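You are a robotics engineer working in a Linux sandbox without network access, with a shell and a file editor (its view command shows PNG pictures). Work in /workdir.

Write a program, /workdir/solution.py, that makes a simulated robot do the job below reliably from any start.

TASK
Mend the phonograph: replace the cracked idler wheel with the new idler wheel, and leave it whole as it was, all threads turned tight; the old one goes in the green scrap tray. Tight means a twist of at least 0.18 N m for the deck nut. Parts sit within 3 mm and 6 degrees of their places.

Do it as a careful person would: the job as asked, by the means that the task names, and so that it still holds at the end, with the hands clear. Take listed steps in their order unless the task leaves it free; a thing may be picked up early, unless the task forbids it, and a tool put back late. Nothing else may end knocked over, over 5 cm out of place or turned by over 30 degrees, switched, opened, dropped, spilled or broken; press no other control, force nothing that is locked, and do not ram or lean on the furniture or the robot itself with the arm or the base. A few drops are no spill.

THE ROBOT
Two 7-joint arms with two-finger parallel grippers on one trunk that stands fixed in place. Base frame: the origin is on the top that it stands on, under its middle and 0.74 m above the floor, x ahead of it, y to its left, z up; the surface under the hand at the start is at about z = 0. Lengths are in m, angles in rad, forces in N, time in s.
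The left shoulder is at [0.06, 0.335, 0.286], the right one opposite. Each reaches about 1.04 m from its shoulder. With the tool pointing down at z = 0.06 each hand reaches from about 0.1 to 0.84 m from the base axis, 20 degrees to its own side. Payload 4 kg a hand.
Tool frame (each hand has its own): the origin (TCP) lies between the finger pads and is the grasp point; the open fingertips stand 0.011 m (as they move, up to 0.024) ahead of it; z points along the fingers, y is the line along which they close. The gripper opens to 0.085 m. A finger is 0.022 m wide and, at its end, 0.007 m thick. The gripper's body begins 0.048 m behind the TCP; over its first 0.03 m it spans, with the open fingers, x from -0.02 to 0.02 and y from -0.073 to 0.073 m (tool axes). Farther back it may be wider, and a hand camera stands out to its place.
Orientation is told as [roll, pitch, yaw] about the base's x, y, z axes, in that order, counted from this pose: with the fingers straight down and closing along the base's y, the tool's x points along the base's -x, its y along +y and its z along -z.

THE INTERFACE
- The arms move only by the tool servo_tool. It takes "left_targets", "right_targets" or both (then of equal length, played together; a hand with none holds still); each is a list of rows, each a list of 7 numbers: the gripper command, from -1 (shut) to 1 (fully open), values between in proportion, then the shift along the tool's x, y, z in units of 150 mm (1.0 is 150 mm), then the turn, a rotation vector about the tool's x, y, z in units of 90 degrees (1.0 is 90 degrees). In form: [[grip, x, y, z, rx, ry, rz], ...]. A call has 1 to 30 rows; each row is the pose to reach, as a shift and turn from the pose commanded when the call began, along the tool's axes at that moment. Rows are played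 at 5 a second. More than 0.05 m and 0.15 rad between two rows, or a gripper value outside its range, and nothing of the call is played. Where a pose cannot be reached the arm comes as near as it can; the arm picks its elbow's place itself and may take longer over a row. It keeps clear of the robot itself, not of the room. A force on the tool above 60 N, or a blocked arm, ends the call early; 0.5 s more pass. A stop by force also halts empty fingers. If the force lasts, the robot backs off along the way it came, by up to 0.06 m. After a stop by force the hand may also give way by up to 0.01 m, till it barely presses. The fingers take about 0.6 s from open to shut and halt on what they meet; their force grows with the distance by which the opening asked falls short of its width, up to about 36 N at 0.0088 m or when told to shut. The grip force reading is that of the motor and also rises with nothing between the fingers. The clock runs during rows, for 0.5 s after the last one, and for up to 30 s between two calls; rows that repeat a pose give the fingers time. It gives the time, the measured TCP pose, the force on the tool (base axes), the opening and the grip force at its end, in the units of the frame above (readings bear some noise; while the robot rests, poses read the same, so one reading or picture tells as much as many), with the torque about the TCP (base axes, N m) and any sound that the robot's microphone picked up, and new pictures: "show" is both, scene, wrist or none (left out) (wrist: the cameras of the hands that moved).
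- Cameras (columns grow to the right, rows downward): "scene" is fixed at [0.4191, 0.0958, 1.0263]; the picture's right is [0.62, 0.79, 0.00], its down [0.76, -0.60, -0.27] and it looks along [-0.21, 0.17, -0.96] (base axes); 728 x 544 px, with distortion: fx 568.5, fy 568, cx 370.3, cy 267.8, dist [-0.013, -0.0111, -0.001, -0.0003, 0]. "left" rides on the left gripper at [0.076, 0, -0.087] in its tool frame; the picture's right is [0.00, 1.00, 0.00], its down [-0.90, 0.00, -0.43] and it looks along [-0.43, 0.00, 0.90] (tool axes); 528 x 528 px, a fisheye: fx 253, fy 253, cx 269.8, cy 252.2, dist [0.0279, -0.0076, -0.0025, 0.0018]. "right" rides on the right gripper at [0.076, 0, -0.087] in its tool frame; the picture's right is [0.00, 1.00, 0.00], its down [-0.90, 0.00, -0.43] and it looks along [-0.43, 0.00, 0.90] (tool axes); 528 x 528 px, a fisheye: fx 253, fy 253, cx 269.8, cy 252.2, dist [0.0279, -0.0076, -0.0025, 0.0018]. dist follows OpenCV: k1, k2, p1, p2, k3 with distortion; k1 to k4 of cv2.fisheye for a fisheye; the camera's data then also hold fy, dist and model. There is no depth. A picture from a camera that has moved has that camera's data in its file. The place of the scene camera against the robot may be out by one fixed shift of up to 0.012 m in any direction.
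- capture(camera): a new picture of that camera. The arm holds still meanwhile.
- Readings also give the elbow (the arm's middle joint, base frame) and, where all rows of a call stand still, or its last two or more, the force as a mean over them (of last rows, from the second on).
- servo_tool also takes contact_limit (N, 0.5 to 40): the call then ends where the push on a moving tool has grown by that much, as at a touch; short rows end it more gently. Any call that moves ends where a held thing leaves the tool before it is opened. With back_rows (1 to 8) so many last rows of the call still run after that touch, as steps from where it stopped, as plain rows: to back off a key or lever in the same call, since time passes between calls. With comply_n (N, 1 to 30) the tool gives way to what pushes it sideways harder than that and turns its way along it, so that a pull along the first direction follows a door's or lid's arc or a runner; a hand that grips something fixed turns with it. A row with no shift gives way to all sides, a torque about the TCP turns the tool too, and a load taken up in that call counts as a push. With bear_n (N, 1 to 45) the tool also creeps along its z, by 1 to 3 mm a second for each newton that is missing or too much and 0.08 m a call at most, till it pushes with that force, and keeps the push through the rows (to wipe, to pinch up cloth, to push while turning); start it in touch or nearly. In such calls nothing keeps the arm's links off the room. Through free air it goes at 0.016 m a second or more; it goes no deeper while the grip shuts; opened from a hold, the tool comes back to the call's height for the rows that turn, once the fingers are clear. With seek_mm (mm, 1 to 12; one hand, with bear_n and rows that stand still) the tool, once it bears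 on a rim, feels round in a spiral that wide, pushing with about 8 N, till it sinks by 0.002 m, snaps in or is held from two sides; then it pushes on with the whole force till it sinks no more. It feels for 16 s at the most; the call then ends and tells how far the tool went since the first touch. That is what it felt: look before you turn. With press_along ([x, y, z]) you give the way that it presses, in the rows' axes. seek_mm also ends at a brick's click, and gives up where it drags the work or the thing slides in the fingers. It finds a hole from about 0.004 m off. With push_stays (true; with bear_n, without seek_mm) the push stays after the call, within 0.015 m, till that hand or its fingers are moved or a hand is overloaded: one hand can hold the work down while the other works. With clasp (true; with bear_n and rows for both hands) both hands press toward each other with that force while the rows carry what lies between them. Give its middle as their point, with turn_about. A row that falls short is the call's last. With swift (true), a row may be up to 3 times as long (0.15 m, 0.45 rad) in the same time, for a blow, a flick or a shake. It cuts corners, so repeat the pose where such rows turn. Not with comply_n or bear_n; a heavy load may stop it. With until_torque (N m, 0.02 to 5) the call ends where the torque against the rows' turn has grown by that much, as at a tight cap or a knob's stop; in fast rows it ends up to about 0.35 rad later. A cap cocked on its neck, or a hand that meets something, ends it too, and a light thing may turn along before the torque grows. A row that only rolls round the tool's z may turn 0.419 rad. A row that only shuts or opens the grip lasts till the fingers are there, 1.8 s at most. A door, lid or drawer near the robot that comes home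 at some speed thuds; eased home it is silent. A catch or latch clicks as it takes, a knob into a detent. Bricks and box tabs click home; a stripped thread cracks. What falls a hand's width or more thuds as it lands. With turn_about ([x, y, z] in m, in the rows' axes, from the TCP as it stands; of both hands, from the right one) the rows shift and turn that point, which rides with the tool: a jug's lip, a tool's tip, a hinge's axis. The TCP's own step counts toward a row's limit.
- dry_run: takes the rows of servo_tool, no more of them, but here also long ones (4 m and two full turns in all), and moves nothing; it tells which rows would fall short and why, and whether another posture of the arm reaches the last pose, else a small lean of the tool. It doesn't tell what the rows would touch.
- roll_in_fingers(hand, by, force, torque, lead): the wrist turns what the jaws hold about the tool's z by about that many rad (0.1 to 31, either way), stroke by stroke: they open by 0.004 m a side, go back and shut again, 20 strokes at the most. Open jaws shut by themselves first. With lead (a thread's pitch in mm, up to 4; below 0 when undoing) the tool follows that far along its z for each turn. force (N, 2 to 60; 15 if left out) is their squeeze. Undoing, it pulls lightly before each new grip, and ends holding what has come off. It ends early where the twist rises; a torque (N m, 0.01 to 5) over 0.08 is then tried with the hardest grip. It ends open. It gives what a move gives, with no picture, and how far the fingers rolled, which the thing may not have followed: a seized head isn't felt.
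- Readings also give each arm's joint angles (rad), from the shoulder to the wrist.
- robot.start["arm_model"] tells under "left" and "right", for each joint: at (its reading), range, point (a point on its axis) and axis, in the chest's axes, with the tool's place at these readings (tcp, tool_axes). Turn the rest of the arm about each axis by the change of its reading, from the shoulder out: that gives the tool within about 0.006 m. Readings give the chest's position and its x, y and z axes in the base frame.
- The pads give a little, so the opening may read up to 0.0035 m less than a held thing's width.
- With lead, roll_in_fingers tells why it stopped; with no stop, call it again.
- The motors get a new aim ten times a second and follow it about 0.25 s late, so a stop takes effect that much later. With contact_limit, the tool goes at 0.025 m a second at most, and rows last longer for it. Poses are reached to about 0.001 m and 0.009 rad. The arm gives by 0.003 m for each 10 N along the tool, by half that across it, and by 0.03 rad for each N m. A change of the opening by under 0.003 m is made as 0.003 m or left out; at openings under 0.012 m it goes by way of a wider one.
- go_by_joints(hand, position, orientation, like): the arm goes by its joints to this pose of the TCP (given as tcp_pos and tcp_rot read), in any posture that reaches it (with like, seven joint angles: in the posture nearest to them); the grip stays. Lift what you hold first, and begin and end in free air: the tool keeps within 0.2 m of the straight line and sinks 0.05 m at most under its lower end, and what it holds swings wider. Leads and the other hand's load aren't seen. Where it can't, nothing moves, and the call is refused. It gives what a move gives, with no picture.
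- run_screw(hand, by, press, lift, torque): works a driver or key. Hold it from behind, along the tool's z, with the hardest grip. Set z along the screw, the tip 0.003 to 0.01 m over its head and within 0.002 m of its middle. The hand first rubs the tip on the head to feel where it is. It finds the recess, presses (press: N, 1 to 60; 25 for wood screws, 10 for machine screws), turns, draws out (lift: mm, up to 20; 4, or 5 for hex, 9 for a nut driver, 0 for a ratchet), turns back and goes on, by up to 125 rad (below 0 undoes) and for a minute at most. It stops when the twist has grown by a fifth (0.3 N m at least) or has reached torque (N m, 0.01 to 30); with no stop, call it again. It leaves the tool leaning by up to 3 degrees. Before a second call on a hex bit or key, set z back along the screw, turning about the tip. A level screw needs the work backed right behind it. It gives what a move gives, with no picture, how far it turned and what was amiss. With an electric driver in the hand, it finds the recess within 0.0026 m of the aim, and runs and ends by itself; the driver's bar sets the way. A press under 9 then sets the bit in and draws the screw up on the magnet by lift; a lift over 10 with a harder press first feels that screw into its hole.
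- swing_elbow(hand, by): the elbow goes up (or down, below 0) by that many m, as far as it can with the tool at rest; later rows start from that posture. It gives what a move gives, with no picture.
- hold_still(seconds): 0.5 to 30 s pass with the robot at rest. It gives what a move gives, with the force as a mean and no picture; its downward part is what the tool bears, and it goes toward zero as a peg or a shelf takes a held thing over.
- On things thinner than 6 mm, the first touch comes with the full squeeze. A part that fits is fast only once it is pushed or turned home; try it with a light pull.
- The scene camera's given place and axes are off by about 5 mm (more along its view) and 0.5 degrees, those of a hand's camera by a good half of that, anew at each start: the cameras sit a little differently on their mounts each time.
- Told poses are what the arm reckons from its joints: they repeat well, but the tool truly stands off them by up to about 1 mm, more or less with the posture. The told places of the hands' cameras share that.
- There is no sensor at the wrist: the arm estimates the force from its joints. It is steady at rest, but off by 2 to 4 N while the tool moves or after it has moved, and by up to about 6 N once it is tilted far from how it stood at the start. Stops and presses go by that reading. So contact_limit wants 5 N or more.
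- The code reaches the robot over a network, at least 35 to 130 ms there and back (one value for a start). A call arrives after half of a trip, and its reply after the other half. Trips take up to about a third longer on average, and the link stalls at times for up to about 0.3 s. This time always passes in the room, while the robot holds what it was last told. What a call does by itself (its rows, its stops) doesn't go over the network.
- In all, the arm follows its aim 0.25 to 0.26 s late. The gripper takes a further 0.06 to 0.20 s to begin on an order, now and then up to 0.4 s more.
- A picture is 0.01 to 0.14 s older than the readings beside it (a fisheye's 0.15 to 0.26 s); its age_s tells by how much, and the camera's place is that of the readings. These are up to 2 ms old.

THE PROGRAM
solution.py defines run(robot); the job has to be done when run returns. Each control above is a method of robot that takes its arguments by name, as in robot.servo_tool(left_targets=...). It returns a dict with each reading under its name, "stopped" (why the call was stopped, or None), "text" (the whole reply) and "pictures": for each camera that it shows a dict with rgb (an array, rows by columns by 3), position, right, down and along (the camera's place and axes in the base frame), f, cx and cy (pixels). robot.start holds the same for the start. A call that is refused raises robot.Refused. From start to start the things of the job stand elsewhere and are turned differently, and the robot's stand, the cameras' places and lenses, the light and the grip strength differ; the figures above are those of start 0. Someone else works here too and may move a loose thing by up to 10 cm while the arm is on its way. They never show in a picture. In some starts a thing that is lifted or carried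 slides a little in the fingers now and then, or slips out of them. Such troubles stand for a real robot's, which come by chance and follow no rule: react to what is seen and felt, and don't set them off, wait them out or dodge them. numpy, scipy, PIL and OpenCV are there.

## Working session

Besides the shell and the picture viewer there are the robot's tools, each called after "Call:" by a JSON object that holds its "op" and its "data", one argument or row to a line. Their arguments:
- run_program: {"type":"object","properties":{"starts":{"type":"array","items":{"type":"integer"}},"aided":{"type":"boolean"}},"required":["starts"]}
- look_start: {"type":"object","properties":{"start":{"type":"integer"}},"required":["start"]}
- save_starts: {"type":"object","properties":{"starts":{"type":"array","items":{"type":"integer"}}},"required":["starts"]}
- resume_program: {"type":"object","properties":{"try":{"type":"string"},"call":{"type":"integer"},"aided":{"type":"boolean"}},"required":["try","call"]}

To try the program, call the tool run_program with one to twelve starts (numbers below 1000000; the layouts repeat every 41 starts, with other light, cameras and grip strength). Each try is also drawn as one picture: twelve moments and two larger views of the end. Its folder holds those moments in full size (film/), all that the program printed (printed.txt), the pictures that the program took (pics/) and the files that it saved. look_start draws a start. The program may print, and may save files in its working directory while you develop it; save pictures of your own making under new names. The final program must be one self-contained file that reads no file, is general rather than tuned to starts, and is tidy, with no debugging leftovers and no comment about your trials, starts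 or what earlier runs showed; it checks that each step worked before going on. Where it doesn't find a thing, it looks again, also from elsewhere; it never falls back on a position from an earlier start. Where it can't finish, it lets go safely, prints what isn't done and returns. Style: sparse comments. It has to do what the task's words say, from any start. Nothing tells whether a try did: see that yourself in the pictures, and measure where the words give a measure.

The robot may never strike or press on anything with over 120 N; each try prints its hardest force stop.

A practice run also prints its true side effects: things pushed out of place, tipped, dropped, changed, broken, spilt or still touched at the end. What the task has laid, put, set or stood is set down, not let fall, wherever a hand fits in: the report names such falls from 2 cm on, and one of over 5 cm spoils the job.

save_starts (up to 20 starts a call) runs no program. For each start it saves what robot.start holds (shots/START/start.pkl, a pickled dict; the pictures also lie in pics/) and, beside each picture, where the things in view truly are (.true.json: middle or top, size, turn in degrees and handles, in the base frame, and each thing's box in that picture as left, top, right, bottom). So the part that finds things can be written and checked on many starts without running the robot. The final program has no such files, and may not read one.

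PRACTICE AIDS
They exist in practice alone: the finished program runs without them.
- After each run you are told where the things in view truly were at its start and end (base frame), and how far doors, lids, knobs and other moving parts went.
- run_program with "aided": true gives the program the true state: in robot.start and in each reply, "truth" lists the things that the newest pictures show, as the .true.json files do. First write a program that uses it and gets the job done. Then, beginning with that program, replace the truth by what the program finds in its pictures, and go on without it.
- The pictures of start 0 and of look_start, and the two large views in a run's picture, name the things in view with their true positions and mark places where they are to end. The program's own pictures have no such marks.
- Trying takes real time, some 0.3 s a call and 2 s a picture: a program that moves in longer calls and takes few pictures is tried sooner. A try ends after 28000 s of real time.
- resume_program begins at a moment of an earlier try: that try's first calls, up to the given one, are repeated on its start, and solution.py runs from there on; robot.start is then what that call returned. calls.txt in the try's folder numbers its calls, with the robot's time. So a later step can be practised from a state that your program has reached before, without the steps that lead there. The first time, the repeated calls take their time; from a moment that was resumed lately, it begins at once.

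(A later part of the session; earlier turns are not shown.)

```bash
cd /workdir && ls && ls runs | tail -20 && wc -l src/* dev/wrap.py && cat src/a_head.py src/b_arm.py src/c_vision.py
```

```text
dev
lay.py
pics
runs
shots
solution.py
src
start0
tab.py
013_start3
014_start3
015_start0
015_start1
015_start10
015_start16
015_start21
015_start26
015_start29
015_start34
015_start38
015_start4
015_start6
015_start9
016_start0
016_start17
016_start23
016_start26
016_start3
016_start6
   60 src/a_head.py
   44 src/b_arm.py
  235 src/c_vision.py
  114 src/d_things.py
  192 src/e_bench.py
  189 src/f_plan.py
  103 src/g_motion.py
   70 src/h_find.py
  464 src/i_job.py
   62 dev/wrap.py
 1533 total
"""Replaces the idler wheel of a phonograph: strips it, swaps the wheel and builds it up again."""
from dataclasses import dataclass, field
from itertools import product

import cv2
import numpy as np
from scipy import ndimage
from scipy.optimize import least_squares
from scipy.spatial.transform import Rotation

UP = np.array([0.0, 0.0, 1.0])
FLIP = np.diag([-1.0, 1.0, -1.0])
HANDS = ("left", "right")


class Trouble(Exception):
    """A step that cannot be done."""


class Mishap(Trouble):
    """A step that went wrong and is worth another try."""


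def wrap(angle):
    return (angle + np.pi) % (2 * np.pi) - np.pi


def ramp(value, low, high):
    return np.clip((value - low) / (high - low), 0, 1)


def turn(axis, angle):
    angle = np.asarray(angle, float)
    c, s = np.cos(angle), np.sin(angle)
    i, j = (axis + 1) % 3, (axis + 2) % 3
    m = np.zeros(angle.shape + (3, 3))
    m[..., axis, axis] = 1
    m[..., i, i], m[..., i, j], m[..., j, i], m[..., j, j] = c, -s, s, c
    return m


def carry(pose, points):
    """Takes points from the frame of a pose [x, y, z, yaw] to the base frame."""
    return pose[:3] + np.asarray(points, float) @ turn(2, pose[3]).T


def lattice(*axes):
    return np.stack(np.meshgrid(*axes, indexing="ij"), -1).reshape(-1, len(axes))


def hoop(radius, z, count=12):
    angle = np.arange(count) * 2 * np.pi / count
    return np.stack([radius * np.cos(angle), radius * np.sin(angle), np.full(count, z)], 1)


def frame(half_x, half_y, z, count=5):
    share = np.linspace(-0.85, 0.85, count)
    return np.vstack([lattice(share * half_x, [-half_y, half_y], [z]), lattice([-half_x, half_x], share * half_y, [z])])


# ---------------------------------------------------------------- arm and hand

SHOULDER = {"left": np.array([0.06, 0.33, 0.286]), "right": np.array([0.06, -0.33, 0.286])}
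UPPER_ARM, FOREARM, WRIST = 0.4208, 0.3143, 0.3095
JOINT_SIGN = {"left": np.array([-1, 1, 1, 1, 1, 1, 1]), "right": np.array([1, 1, -1, 1, -1, 1, -1])}
FULL_OPENING = 0.085


def forward(hand, joints):
    """TCP, tool axes, elbow and wrist for these joint angles."""
    q = np.asarray(joints, float) * JOINT_SIGN[hand]
    r = turn(2, q[..., 0]) @ turn(1, q[..., 1])
    elbow = SHOULDER[hand] + UPPER_ARM * r[..., 2]
    r = r @ turn(2, q[..., 2]) @ turn(1, q[..., 3])
    wrist = elbow + FOREARM * r[..., 2]
    r = r @ turn(2, q[..., 4]) @ turn(1, q[..., 5]) @ turn(2, q[..., 6] + np.pi)
    return wrist + WRIST * r[..., 2], r, elbow, wrist


def inverse(hand, pos, rot):
    """Joint angles of the posture with the highest elbow."""
    d = pos - WRIST * rot[..., 2] - SHOULDER[hand]
    span = np.linalg.norm(d, axis=-1)
    azimuth = np.arctan2(d[..., 1], d[..., 0])
    bend = np.arccos(np.clip((span**2 - UPPER_ARM**2 - FOREARM**2) / (2 * UPPER_ARM * FOREARM), -1, 1))
    lift = np.arccos(d[..., 2] / span) - np.arctan2(FOREARM * np.sin(bend), UPPER_ARM + FOREARM * np.cos(bend))
    m = np.swapaxes(turn(2, azimuth) @ turn(1, lift + bend), -1, -2) @ rot @ turn(2, np.pi)
    q5 = np.arctan2(m[..., 1, 2], m[..., 0, 2])
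    q6 = np.arccos(np.clip(m[..., 2, 2], -1, 1))
    m = np.swapaxes(turn(2, q5) @ turn(1, q6), -1, -2) @ m
    q7 = np.arctan2(m[..., 1, 0], m[..., 0, 0])
    return np.stack([azimuth, lift, 0 * lift, bend, q5, q6, q7], -1) * JOINT_SIGN[hand]


def tool_axes(yaw, lean):
    """Fingers down, turned about the vertical by yaw and leant about their closing line."""
    return turn(2, yaw) @ FLIP @ turn(1, lean)


def fingertip(opening):
    """How far the fingertips stand ahead of the TCP."""
    return np.sqrt(0.0571**2 - (opening / 2 - 0.005) ** 2) - 0.0325


# ---------------------------------------------------------------- pictures


class View:
    """A picture with its camera. The mount is a shift and a turn that correct the camera's told place."""

    def __init__(self, picture, mount=None):
        self.lens = picture
        self.rgb = picture["rgb"].astype(np.float32)
        axes = np.stack([picture[key] for key in ("right", "down", "along")], 1)
        self.told = np.asarray(picture["position"], float), Rotation.from_matrix(axes).as_matrix()
        self.mount = np.zeros(6) if mount is None else mount
        self.fisheye = picture.get("model") == "fisheye"
        self.free = np.zeros(self.rgb.shape[:2], np.uint8)
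        self.free[4:-4, 4:-4] = 1
        if self.fisheye:
            v, u = np.indices(self.free.shape)
            self.free[np.hypot(u - picture["cx"], v - picture["cy"]) > 1.04 * picture["f"]] = 0
        self.tones = None

    def camera(self, mount=None):
        mount = self.mount if mount is None else mount
        position, axes = self.told
        return position + axes @ mount[:3], axes @ Rotation.from_rotvec(mount[3:]).as_matrix()

    def project(self, points, mount=None):
        position, axes = self.camera(mount)
        x, y, z = np.moveaxis((points - position) @ axes, -1, 0)
        lens = self.lens
        k = lens.get("dist", np.zeros(5))
        if self.fisheye:
            r = np.hypot(x, y) + 1e-12
            t = np.minimum(np.arctan2(r, z), 1.6)
            gain = t * np.polyval([*k[3::-1], 1], t * t) / r
            u, v = x * gain, y * gain
        else:
            a, b = (np.clip(w / np.maximum(z, 1e-6), -1, 1) for w in (x, y))
            r2 = a * a + b * b
            gain = np.polyval([k[4], k[1], k[0], 1], r2)
            u = a * gain + 2 * k[2] * a * b + k[3] * (r2 + 2 * a * a)
            v = b * gain + k[2] * (r2 + 2 * b * b) + 2 * k[3] * a * b
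        return np.stack([lens["f"] * u + lens["cx"], lens.get("fy", lens["f"]) * v + lens["cy"]], -1)

    def hide(self, points, margin=4):
        hull = cv2.convexHull(np.round(self.project(points)).astype(np.int32))
        cv2.fillConvexPoly(self.free, hull, 0)
        cv2.polylines(self.free, [hull], True, 0, 2 * margin)

    def hide_hand(self, pos, rot, opening):
        tip, inner = fingertip(opening), opening / 2
        pad = lattice([-0.011, 0.011], [inner, inner + 0.008], [tip, tip - 0.038])
        link = np.vstack([lattice([-0.014, 0.014], [inner, inner + 0.017], [tip - 0.031]),
                          lattice([-0.02, 0.02], [inner + 0.008, inner + 0.032], [tip - 0.046]),
                          lattice([-0.02, 0.02], [0.0, 0.07], [-0.07])])
        for shape in (pad, link):
            for side in (1, -1):
                self.hide(pos + shape * [1, side, 1] @ rot.T)
        self.free[int(self.project(pos + rot @ [-0.02, 0, -0.045])[1]):] = 0

    @staticmethod
    def read(image, pixels, order=cv2.INTER_LINEAR):
        flat = pixels.reshape(-1, pixels.shape[-2], 2).astype(np.float32)
        return cv2.remap(image, flat, None, order).reshape(pixels.shape[:-1] + image.shape[2:])

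    def sees(self, pixels):
        return self.read(self.free, pixels, cv2.INTER_NEAREST) > 0

    def tone(self, name):
        """How much each pixel is of this colour, from 0 to 1. The table's wood sets the white and the light."""
        if self.tones is None:
            red, light, blue = np.moveaxis(np.log(cv2.GaussianBlur(self.rgb, (0, 0), 0.6) + 4), -1, 0)
            warmth, tint = red - blue, 2 * light - red - blue
            table = self.project(lattice(np.linspace(0, 0.65, 66), np.linspace(-0.6, 0.6, 121), [0.0]))
            w, t, g = (self.read(m, table)[self.sees(table)] for m in (warmth, tint, light))
            woody = (w > 0.2) & (w < 0.8) & (abs(t - 0.03) < 0.13)
            if woody.sum() > 30:
                woody &= w > np.percentile(w[woody], 80) - 0.12
                usual = [np.median(m[woody]) for m in (w, t, g)]
            else:
                usual = [0.45, 0.03, 4.9]
            warmth, tint, light = warmth - usual[0], tint - usual[1], light - usual[2]
            untinted = ramp(abs(tint), 0.25, 0.12)
            plain = ramp(warmth, -0.12, -0.24) * untinted
            self.tones = {
                "wood": ramp(warmth, -0.22, -0.12) * ramp(warmth, 0.45, 0.3) * ramp(abs(tint), 0.16, 0.09),
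                "table": ramp(warmth, -0.15, -0.07) * ramp(warmth, 0.4, 0.25) * ramp(abs(tint), 0.16, 0.09),
                "plain": plain,
                "pale": plain * ramp(light, -0.05, 0.25),
                "dark": ramp(light, -0.1, -0.5) * ramp(warmth, 0.0, -0.15),
                "red": ramp(tint, -0.2, -0.4) * ramp(warmth, -0.1, 0.1),
                "green": ramp(tint, 0.3, 0.6) * ramp(warmth, -0.05, -0.25),
                "yellow": ramp(tint, 0.1, 0.25) * ramp(warmth, -0.2, 0.0),
                "blue": ramp(warmth, -0.75, -1.0),
            }
        if name.startswith("not "):
            return 1 - self.tones[name[4:]]
        return self.tones[name]


def top_view(views, tone, points, unseen):
    """The mean tone at these points, over the views that show them."""
    total, count = 0.05 * unseen, 0.05
    for view in views:
        pixels = view.project(points)
        seen = view.sees(pixels)
        total, count = total + seen * view.read(view.tone(tone), pixels), count + seen
    return (total / count).astype(np.float32)


def floor_grid(centre, cells, step):
    axis = np.arange(-cells, cells + 1) * step
    return (lattice(axis, axis, [0.0]) + [*centre[:2], 0]).reshape(len(axis), len(axis), 3)


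def sweep(views, pattern, centre, reach, step, yaws=(0.0,), allowed=None):
    """The pose on the table at which the pattern's points best show their tones, and its score from 0 to 1."""
    inner = int(reach / step)
    rim = int(max(np.hypot(*points[:, :2].T).max() for _, points in pattern) / step) + 2
    grid = floor_grid(centre, inner + rim, step)
    maps = {(tone, z): top_view(views, tone, grid + z * UP, 0.4) for tone, points in pattern for z in set(points[:, 2])}
    size = 2 * inner + 1
    places = grid[rim:-rim, rim:-rim]
    best = None, 0.0
    for yaw in yaws:
        score = 1.0 if allowed is None else allowed(places, yaw)
        for tone, points in pattern:
            cells = np.round(points @ turn(2, yaw).T / step).astype(int) + rim
            score = score * sum(maps[tone, z][i:i + size, j:j + size] for (i, j, _), z in zip(cells, points[:, 2])) / len(points)
        peak = np.unravel_index(np.argmax(score), score.shape)
        value = score[peak] ** (1 / len(pattern))
        if value > best[1]:
            plateau = (score > 0.97 * score[peak]) & (np.linalg.norm(places - places[peak], axis=-1) < 6 * step)
            best = np.array([*places[plateau].mean(0), yaw]), value
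    return best


# An edge is a row of: x, y, outward normal (2), its height where that side faces the camera and
# where it faces away (NaN: not to be seen), and the colour step from outside to inside (3).
LIGHTER = np.array([0.3, 0.65, 0.7])
DARKER = -np.full(3, 0.58)
GREYER = np.array([-0.85, -0.2, 0.45])
PALER = np.array([-0.3, 0.45, 0.85])
YELLOWER = np.array([0.4, 0.4, -0.8])
REDDER = np.array([0.5, -0.8, -0.3])


def circle(radius, near, far, step, centre=(0.0, 0.0)):
    normals = hoop(1.0, 0.0, int(np.clip(radius * 2500, 16, 90)))[:, :2]
    return np.hstack([centre + radius * normals, normals, np.tile([near, far, *step], (len(normals), 1))])


def rectangle(x_range, y_range, near, far, step):
    rows = []
    for axis, (own, other) in enumerate([(x_range, y_range), (y_range, x_range)]):
        for level, sign in zip(own, (-1, 1)):
            for along in np.linspace(other[0] + 0.006, other[1] - 0.006, 36):
                rows.append([*np.roll([level, along], axis), *np.roll([sign, 0], axis), near, far, *step])
    return np.array(rows)


def facing(view, edges, pose, mount=None):
    """The edge points that this view shows: local place, normal in the picture and colour step."""
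    eye = (view.camera(mount)[0] - pose[:3]) @ turn(2, pose[3])
    near = np.sum(edges[:, 2:4] * (eye[:2] - edges[:, :2]), 1) > 0
    points = np.c_[edges[:, :2], np.where(near, edges[:, 4], edges[:, 5])]
    keep = ~np.isnan(points[:, 2])
    points, edges = points[keep], edges[keep]
    pixels = view.project(carry(pose, points), mount)
    along = view.project(carry(pose, points + 1e-4 * np.c_[-edges[:, 3], edges[:, 2], 0 * points[:, 2]]), mount) - pixels
    normals = along[:, ::-1] * [-1, 1] / np.linalg.norm(along, axis=1, keepdims=True)
    keep = view.sees(pixels)
    return points[keep], normals[keep], edges[keep, 6:]


def snap(view, edges, pose, reach, step, turns=(0.0,)):
    """The pose nearby at which the edges meet the most contrast."""
    points, normals, steps = facing(view, edges, pose)
    if len(points) < 8:
        return pose
    smooth = cv2.GaussianBlur(view.rgb, (0, 0), 1.0)
    slopes = [cv2.Sobel(smooth, cv2.CV_32F, *way, scale=0.125) * view.free[..., None] for way in ((1, 0), (0, 1))]
    shifts = floor_grid((0, 0), int(reach / step), step).reshape(-1, 3)
    scores = []
    for angle in turns:
        pixels = view.project(carry(pose + [0, 0, 0, angle], points) + shifts[:, None])
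        slope = sum(view.read(slopes[i], pixels) * normals[:, i, None] for i in (0, 1))
        scores.append(np.tanh(-np.sum(slope * steps, -1) / 12).mean(1))
    i, j = np.unravel_index(np.argmax(scores), (len(turns), len(shifts)))
    return pose + [*shifts[j], turns[i]]


def match(view, edges, pose, mount, span):
    """For each edge point: where the picture shows it, searched along its normal, and how clearly."""
    points, normals, steps = facing(view, edges, pose, mount)
    if len(points) == 0:
        return points, normals, np.zeros((0, 2)), np.zeros(0)
    pixels = view.project(carry(pose, points), mount)
    offsets = np.arange(-span - 2, span + 2.01, 0.25)
    profile = np.sum(view.read(view.rgb, pixels[:, None] + offsets[:, None] * normals[:, None]) * steps[:, None], -1)
    slope = -4 * ndimage.gaussian_filter1d(profile, 2.5, axis=1, order=1, mode="nearest")
    peak = 8 + np.argmax((slope * np.exp(-0.5 * (offsets / span) ** 2))[:, 8:-8], 1)
    window = np.clip(slope - 0.4 * slope[np.arange(len(peak)), peak, None], 0, None)
    window *= abs(np.arange(len(offsets)) - peak[:, None]) <= 7
    shift = window @ offsets / (window.sum(1) + 1e-9)
    found = pixels + shift[:, None] * normals
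    return points, normals, found, ramp(slope[np.arange(len(peak)), peak], 2, 10) * view.sees(found)


def refine(views, edges, pose, pose_spread, mount_spread=None, spans=(3, 2, 1.5)):
    """Fits the pose, and the camera's mount if asked. Also gives the share of edge points that agree."""
    spread = np.r_[pose_spread, np.zeros(6) if mount_spread is None else mount_spread]
    loose = spread > 0
    prior = np.r_[pose, views[0].mount]
    state = prior.copy()

    def unpack(values):
        full = prior.copy()
        full[loose] += values * spread[loose]
        return full

    def misses(full):
        return np.concatenate([np.sum((view.project(carry(full[:4], points), full[4:]) - found) * normals, 1)
                               for view, (points, normals, found, _) in zip(views, matches)])

    for span in spans:
        matches = [match(view, edges, state[:4], state[4:], span) for view in views]
        clarity = np.concatenate([m[3] for m in matches])
        if clarity.sum() < 6:
            return pose, views[0].mount, 0.0
        fit = least_squares(lambda v: np.r_[misses(unpack(v)) * clarity, 0.7 * v], (state - prior)[loose] / spread[loose],
                            loss="soft_l1" if span > 2 else "cauchy", f_scale=0.5, max_nfev=20)
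        state = unpack(fit.x)
    return state[:4], state[4:], float(np.mean((abs(misses(state)) < 1.0) & (clarity > 0.2)))
```

```bash
cd /workdir && cat src/d_things.py src/e_bench.py
```

```text
# ---------------------------------------------------------------- the things
# The case's frame lies on the table under the spindle, with x toward the tonearm.

HIDDEN = np.nan
ORIGIN = np.zeros(4)
ALL_YAWS = np.radians(np.arange(-180, 180, 4))
STUDS = [(-0.087, 0.077), (0.087, -0.077)]
PIN = (0.053, 0.0)
TRAY_FLOOR = 0.004
PITCH, THREAD = 0.001, 0.006
STUD_HEIGHT = 0.0165


def sheet(across, up):
    """Points on the leaflet's sloping page; up runs from 0 at its foot to 1 at its top."""
    return np.array([[x, -0.0965 + 0.16 * s, round(0.265 * s, 3)] for x, s in lattice(across, up)])


CASE_PATTERN = [
    ("red", lattice([0.113, 0.12, 0.153], np.linspace(-0.09, 0.09, 7), [0.055])),
    ("plain", lattice(np.linspace(-0.085, 0.075, 5), np.linspace(-0.075, 0.075, 4), [0.06])),
    ("not plain", frame(0.116, 0.106, 0.06)),
    ("not red", lattice([0.175], np.linspace(-0.09, 0.09, 5), [0.0])),
]
TRAY_PATTERN = [("green", frame(0.044, 0.044, 0.02)), ("not green", frame(0.058, 0.058, 0.02))]
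LEAFLET_PATTERN = [
    ("pale", sheet([-0.2, 0.2], [0.04, 0.25, 0.5, 0.75, 0.96])),
    ("plain", sheet(np.linspace(-0.18, 0.18, 7), [0.04, 0.96])),
    ("not wood", sheet(np.linspace(-0.16, 0.16, 5), [0.25, 0.5, 0.75])),
    ("not plain", sheet(np.linspace(-0.18, 0.18, 5), [-0.05, 1.06])),
    *(("wood", sheet([side], [0.1, 0.25, 0.5, 0.75, 0.96])) for side in (-0.23, 0.23)),
]
CASE_OUTSIDE = rectangle((-0.11, 0.16), (-0.1, 0.1), 0.0, 0.053, REDDER)
CASE_INSIDE = rectangle((-0.0986, 0.0986), (-0.0888, 0.0888), 0.055, 0.0212, LIGHTER)


@dataclass(eq=False)
class Part:
    name: str
    seat: tuple             # its foot in the case's frame
    radius: float
    slab: float             # height of its widest piece
    height: float
    width: float            # across the place where it is gripped
    hold: float             # the fingertips above its foot
    entry: float            # height above the seat at which it meets its pin
    edges: np.ndarray       # those that show where it lies loose
    seated_edges: np.ndarray
    pattern: list
    fastening: str = "none"
    half: tuple = (0.0, 0.0)
    pose: np.ndarray = None
    seated: bool = True
    berth: np.ndarray = None
    undone: float = 0.0
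    failed: list = field(default_factory=list)

    @property
    def is_plate(self):
        return self.half[0] > 0

    @property
    def screwed_on(self):
        return self.seated and self.fastening == "thread"

    @property
    def opening(self):
        return self.width + 0.014

    def outline(self):
        return frame(*self.half, 0.0, 9) * 1.04 if self.is_plate else hoop(self.radius, 0.0, 20)


def make_parts():
    none = np.zeros((0, 9))
    cap = circle(0.0144, 0.0, 0.0122, GREYER)
    ring = np.vstack([circle(0.019, 0.0, 0.016, YELLOWER), circle(0.0123, 0.016, 0.016, DARKER)])
    mat = circle(0.0808, 0.0158, 0.0158, DARKER)
    platter = np.vstack([mat, circle(0.0121, 0.034, 0.034, LIGHTER), circle(0.0038, 0.034, 0.034, DARKER)])
    nut = np.vstack([circle(0.0123, 0.0048, 0.015, YELLOWER), circle(0.0031, 0.015, 0.015, DARKER)])
    plate = rectangle((-0.105, 0.105), (-0.095, 0.095), 0.0, 0.004, LIGHTER)
    deck = np.vstack([plate, circle(0.0046, 0.0175, 0.0175, DARKER)])
    keeper = circle(0.0078, 0.0, 0.01, PALER)
    disc = circle(0.0168, 0.0068, 0.0068, LIGHTER)
    hub = np.vstack([disc, circle(0.0078, 0.0068, 0.018, YELLOWER), circle(0.0032, 0.018, 0.018, DARKER)])

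    def spot(tone, radius, z, clear):
        return [(tone, hoop(radius, z)), ("wood", hoop(clear, 0.0))]

    wheel = dict(seat=(*PIN, 0.025), radius=0.024, slab=0.007, height=0.018, width=0.0156, hold=0.0095, entry=0.0246,
                 seated_edges=disc)
    parts = [
        Part("spindle cap", (0, 0, 0.096), 0.0145, 0.015, 0.015, 0.0284, 0.002, 0.0095, cap, none,
             spot("plain", 0.009, 0.008, 0.028), "snap"),
        Part("adaptor ring", (0, 0, 0.078), 0.019, 0.016, 0.016, 0.0373, 0.003, 0.018, ring,
             circle(0.019, 0.0, HIDDEN, YELLOWER), spot("yellow", 0.016, 0.016, 0.036)),
        Part("platter", (0, 0, 0.062), 0.085, 0.016, 0.034, 0.0238, 0.018, 0.0435, platter, mat,
             spot("plain", 0.072, 0.016, 0.102)),
        *(Part(name, (*stud, 0.059), 0.013, 0.015, 0.015, 0.025, 0.003, 0.012, nut, nut,
               spot("yellow", 0.008, 0.012, 0.026), "thread") for name, stud in zip(("rear nut", "front nut"), STUDS)),
        Part("deck plate", (0, 0, 0.055), 0.0, 0.004, 0.018, 0.0352, 0.006, 0.0505, deck, plate,
             [("not wood", frame(0.097, 0.087, 0.004)), ("pale", hoop(0.05, 0.004)), ("wood", frame(0.114, 0.104, 0.004))],
             half=(0.105, 0.095)),
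        Part("keeper cap", (*PIN, 0.0435), 0.008, 0.01, 0.01, 0.0158, 0.002, 0.006, keeper, none,
             spot("pale", 0.004, 0.009, 0.017), "snap"),
        Part("old wheel", edges=hub, **wheel,
             pattern=[("pale", hoop(0.013, 0.007)), ("yellow", hoop(0.005, 0.014)), ("not plain", hoop(0.021, 0.007))]),
        Part("new wheel", edges=np.vstack([hub, circle(0.0238, 0.0, 0.007, GREYER)]), seated=False, **wheel,
             pattern=[("dark", hoop(0.0205, 0.007)), ("pale", hoop(0.013, 0.007)), ("yellow", hoop(0.003, 0.012)),
                      ("wood", hoop(0.036, 0.0))]),
    ]
    return {part.name: part for part in parts}


# ---------------------------------------------------------------- room to move
# A solid is a box (middle, axes, half sides) whose plan is rounded outward by a radius.

CARRY_HEIGHT = 0.122
PADS = 24
MAP_STEP, MAP_CELLS = 0.01, 60


def block(pose, x, y, z, radius=0.0):
    low, high = np.transpose([x, y, z])
    return carry(pose, (low + high) / 2), turn(2, pose[3]), (high - low) / 2, radius


def post(pose, centre, radius, top):
    return block(pose, [centre[0]] * 2, [centre[1]] * 2, (0, top), radius)


def part_solids(part, pose):
    x, y = part.half
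    return [block(pose, (-x, x), (-y, y), (0, part.slab), part.radius), post(pose, (0, 0), part.width / 2, part.height)]


ROBOT_SOLIDS = [
    post(ORIGIN, (0, 0), 0.055, 0.06),
    block(ORIGIN, (-0.1, 0.076), (-0.027, 0.027), (0.06, 0.103), 0.003),
    (np.array([-0.11, 0, 0.5]), turn(1, -0.264), np.array([0, 0, 0.42]), 0.03),
    *(post(ORIGIN, SHOULDER[hand], 0.06, 0.33) for hand in HANDS),
]


def gaps(points, solids):
    """The distance from each point to the nearest solid, up to 0.16."""
    flat = points.reshape(-1, 3)
    low, high = flat.min(0), flat.max(0)
    nearest = np.full(len(flat), 0.16)
    for middle, axes, half, radius in solids:
        extent = abs(axes) @ half + radius + 0.16
        if np.any(middle + extent < low) or np.any(middle - extent > high):
            continue
        x, y, z = (abs((flat - middle) @ axes) - half).T
        plan = np.hypot(np.maximum(x, 0), np.maximum(y, 0)) + np.minimum(np.maximum(x, y), 0) - radius
        distance = np.hypot(np.maximum(plan, 0), np.maximum(z, 0)) + np.minimum(np.maximum(plan, z), 0)
        nearest = np.minimum(nearest, distance)
    return nearest.reshape(points.shape[:-1])


def hand_balls(opening):
    """Balls (x, y, z, radius) in the tool's frame that cover the hand; the first PADS are the finger pads."""
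    tip, y = fingertip(opening), opening / 2
    pad = lattice([-0.007, 0, 0.007], [y + 0.004], tip - np.array([0.004, 0.012, 0.02, 0.028]), [0.004])
    finger = np.vstack([
        lattice([-0.006, 0.006], [y + 0.008], [tip - 0.035], [0.008]),
        lattice([-0.006, 0.006], [y + 0.016], [tip - 0.043], [0.009]),
        lattice([-0.007, 0.007], [y + 0.023], [tip - 0.053], [0.011]),
        lattice([-0.006, 0.006], [y / 2 + 0.038], [tip - 0.072], [0.014]),
        [[0, y / 2 + 0.018, -0.04, 0.012], [0, 0.054, -0.07, 0.018], [0, 0.054, -0.09, 0.018], [0.056, 0.028, -0.145, 0.022]],
    ])
    body = [[0, 0, -0.08, 0.036], [-0.03, 0, -0.095, 0.025], [0.05, 0, -0.11, 0.02], [0.082, 0, -0.1, 0.023],
            *([0, 0, z, 0.046] for z in np.linspace(-0.115, -WRIST, 6))]
    return np.vstack([pad, pad * [1, -1, 1, 1], finger, finger * [1, -1, 1, 1], body])


def strain(joints):
    """A cost for a posture: small where it is easy, infinite where it is out of reach."""
    azimuth, _, _, bend, _, pitch, twist = np.moveaxis(abs(joints), -1, 0)
    able = (azimuth < 2.4) & (bend > 0.33) & (bend < 2.46) & (pitch > 0.15) & (pitch < 1.97) & (twist < 2.45)
    cost = 0.15 * twist**2 + 2 * ramp(twist, 1.8, 2.45) + ramp(bend, 0.7, 0.33) + ramp(bend, 2.3, 2.46)
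    return np.where(able, cost, np.inf)


def bearing(hand, pos):
    d = np.asarray(pos)[..., :2] - SHOULDER[hand][:2]
    return np.arctan2(d[..., 1], d[..., 0]), np.linalg.norm(d, axis=-1)


def yaw_for(hand, pos, twist):
    """The tool's yaw at which the last joint stands at this twist from its middle."""
    return bearing(hand, pos)[0] - np.pi - twist


def twist_for(hand, pos, yaw):
    return wrap(yaw_for(hand, pos, yaw))


def grasp_pose(part, foot, yaw, lean):
    """The tool's place and axes when it holds the part whose foot is here."""
    rot = tool_axes(yaw, lean)
    aside = 0.012 * np.sin(lean)
    height = part.hold + 0.004 * np.cos(lean) + (0.011 - abs(aside)) * abs(np.sin(lean))
    pinch = foot[..., :3] + np.multiply.outer(height, UP)
    return pinch + np.asarray(aside)[..., None] * rot[..., 0] - (fingertip(part.width) - 0.004) * rot[..., 2], rot


class Bench:
    """What is known of the table and the things on it."""

    def __init__(self):
        self.parts = make_parts()
        self.case = self.tray = self.leaflet = None
        self.bins = []
        self.map_centre = self.room = self.doubt = None

    def seat_of(self, part):
        return np.array([*carry(self.case, part.seat), self.case[3]])

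    def pose_of(self, part):
        return self.seat_of(part) + [0, 0, min(part.undone, THREAD), 0] if part.seated else part.pose

    def case_edges(self):
        deck, platter = self.parts["deck plate"], self.parts["platter"]
        shown = [CASE_OUTSIDE] if deck.seated else [CASE_OUTSIDE, CASE_INSIDE]
        for part in self.parts.values():
            covered = part.seat[2] < deck.seat[2] and deck.seated or part.fastening == "thread" and not platter.seated
            if part.seated and not covered:
                shown.append(part.seated_edges + [*part.seat[:2], 0, 0, part.seat[2], part.seat[2], 0, 0, 0])
        return np.vstack(shown)

    def solids(self, hand=None, without=()):
        found = ROBOT_SOLIDS + self.bins + [post(ORIGIN, SHOULDER[other], 0.075, 0.8) for other in HANDS if hand and other != hand]
        case = self.case
        if case is not None:
            found += [block(case, x, y, (0, top)) for x, y, top in [
                ((-0.11, 0.16), (-0.1, 0.1), 0.021), ((-0.11, -0.098), (-0.1, 0.1), 0.055), ((0.098, 0.16), (-0.1, 0.1), 0.055),
                ((-0.11, 0.16), (-0.1, -0.088), 0.055), ((-0.11, 0.16), (0.088, 0.1), 0.055), ((0.02, 0.07), (-0.113, -0.1), 0.04),
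                ((0.123, 0.148), (-0.055, 0.04), 0.096), ((0.12, 0.15), (0.04, 0.11), 0.106)]]
            found += [post(case, (0, 0), 0.028, 0.04), post(case, (0, 0), 0.0035, 0.1055), post(case, (0.081, 0), 0.004, 0.04)]
            found += [post(case, stud, 0.003, 0.071) for stud in STUDS]
            for part in self.parts.values():
                if part not in without and self.pose_of(part) is not None:
                    found += part_solids(part, self.pose_of(part))
        if self.tray is not None:
            for side in (-0.047, 0.047):
                found += [block(self.tray, (-0.05, 0.05), (side, side), (0, 0.022), 0.003),
                          block(self.tray, (side, side), (-0.05, 0.05), (0, 0.022), 0.003)]
        if self.leaflet is not None:
            page = turn(2, self.leaflet[3]) @ turn(0, -np.arctan2(0.16, 0.265))
            found += [(carry(self.leaflet, [0, -0.0165, 0.1325]), page, np.array([0.21, 0.001, 0.168]), 0.014),
                      block(self.leaflet, (-0.21, 0.21), (0.0, 0.1), (0, 0.15), 0.014)]
        return found

    def look_up(self, chart, points):
        cells = (points[..., :2] - self.map_centre) / MAP_STEP + MAP_CELLS
        return ndimage.map_coordinates(chart, np.moveaxis(cells, -1, 0), order=1)

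    def off_the_table(self, views, points):
        """Whether the points lie past the table's front edge or far off, where the walls look like its top."""
        yaws, depths = self.case[3] + np.radians(np.arange(-44, 45)), np.arange(-0.56, -0.08, 0.005)
        strip = lattice(depths, np.linspace(-0.45, 0.45, 31), [0.0])[:, [1, 0, 2]]
        profile = top_view(views, "wood", self.case[:3] + strip @ np.swapaxes(turn(2, yaws), 1, 2), 0.5)
        profile = profile.reshape(len(yaws), len(depths), -1).mean(2)
        steps = profile[:, 4:] - profile[:, :-4] + 0.2 * (profile[:, 3:-1] - profile[:, 1:-3])
        i, j = np.unravel_index(np.argmax(steps), steps.shape)
        offsets = points - self.case[:3]
        past = (offsets @ turn(2, yaws[i])[:, 1] < depths[j + 2]) & (steps[i, j] > 0.35)
        return past | (offsets @ turn(2, self.case[3])[:, 1] > 0.32) | (np.linalg.norm(offsets, axis=-1) > 0.57)

    def chart(self, views):
        """Maps the bins, how far each place lies inside the table's rim, and where its wood did not show."""
        self.map_centre = self.case[:2].copy()
        grid = floor_grid(self.map_centre, 2 * MAP_CELLS, MAP_STEP / 2)
        surely = np.max([top_view([view], "table", grid, 0.0) for view in views], 0)
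        bare = cv2.medianBlur(surely * top_view(views, "wood", grid, 0.0), 5)[::2, ::2] > 0.4
        bare[gaps(grid[::2, ::2] + 0.01 * UP, self.solids()) < 0.05] = True
        bare[self.off_the_table(views, grid[::2, ::2])] = False
        top = np.zeros(bare.shape, np.uint8)
        cv2.fillConvexPoly(top, cv2.convexHull(np.argwhere(ndimage.binary_opening(bare, iterations=4).T).astype(np.int32)), 1)
        self.room = ndimage.distance_transform_edt(np.pad(top, 1))[1:-1, 1:-1] * MAP_STEP
        self.doubt = ndimage.gaussian_filter(1.0 - bare, 4)
        self.bins = []
        for tone in ("blue", "yellow"):
            seen = np.minimum(*(top_view(views, tone, grid + z * UP, 0.0) for z in (0.0, 0.06))) > 0.5
            labels, count = ndimage.label(ndimage.binary_opening(seen, iterations=3))
            for label in range(1, count + 1):
                (x, y), size, angle = cv2.minAreaRect(grid[labels == label][:, :2].astype(np.float32))
                if min(size) > 0.05:
                    self.bins.append((np.array([x, y, 0.07]), turn(2, np.radians(angle)), np.array([*size, 0.14]) / 2, 0.03))


def clearance(hand, pos, rot, opening, solids, load=None):
    """For each pose: the posture's cost, and the room round the pads and round the rest of the arm and its load."""
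    joints = inverse(hand, pos, rot)
    _, _, elbow, wrist = forward(hand, joints)
    balls = hand_balls(opening)
    if load is not None:
        balls = np.vstack([balls, np.c_[load, np.zeros(len(load))]])
    points = pos[..., None, :] + balls[:, :3] @ np.swapaxes(rot, -1, -2)
    links = [wrist + share * (elbow - wrist) for share in (0.25, 0.5, 0.75, 1.0)]
    points = np.concatenate([points, np.stack(links, -2)], -2)
    room = np.minimum(gaps(points, solids), points[..., 2] + 0.002) - np.r_[balls[:, 3], [0.055] * len(links)]
    return strain(joints), room[..., :PADS].min(-1), room[..., PADS:].min(-1)
```

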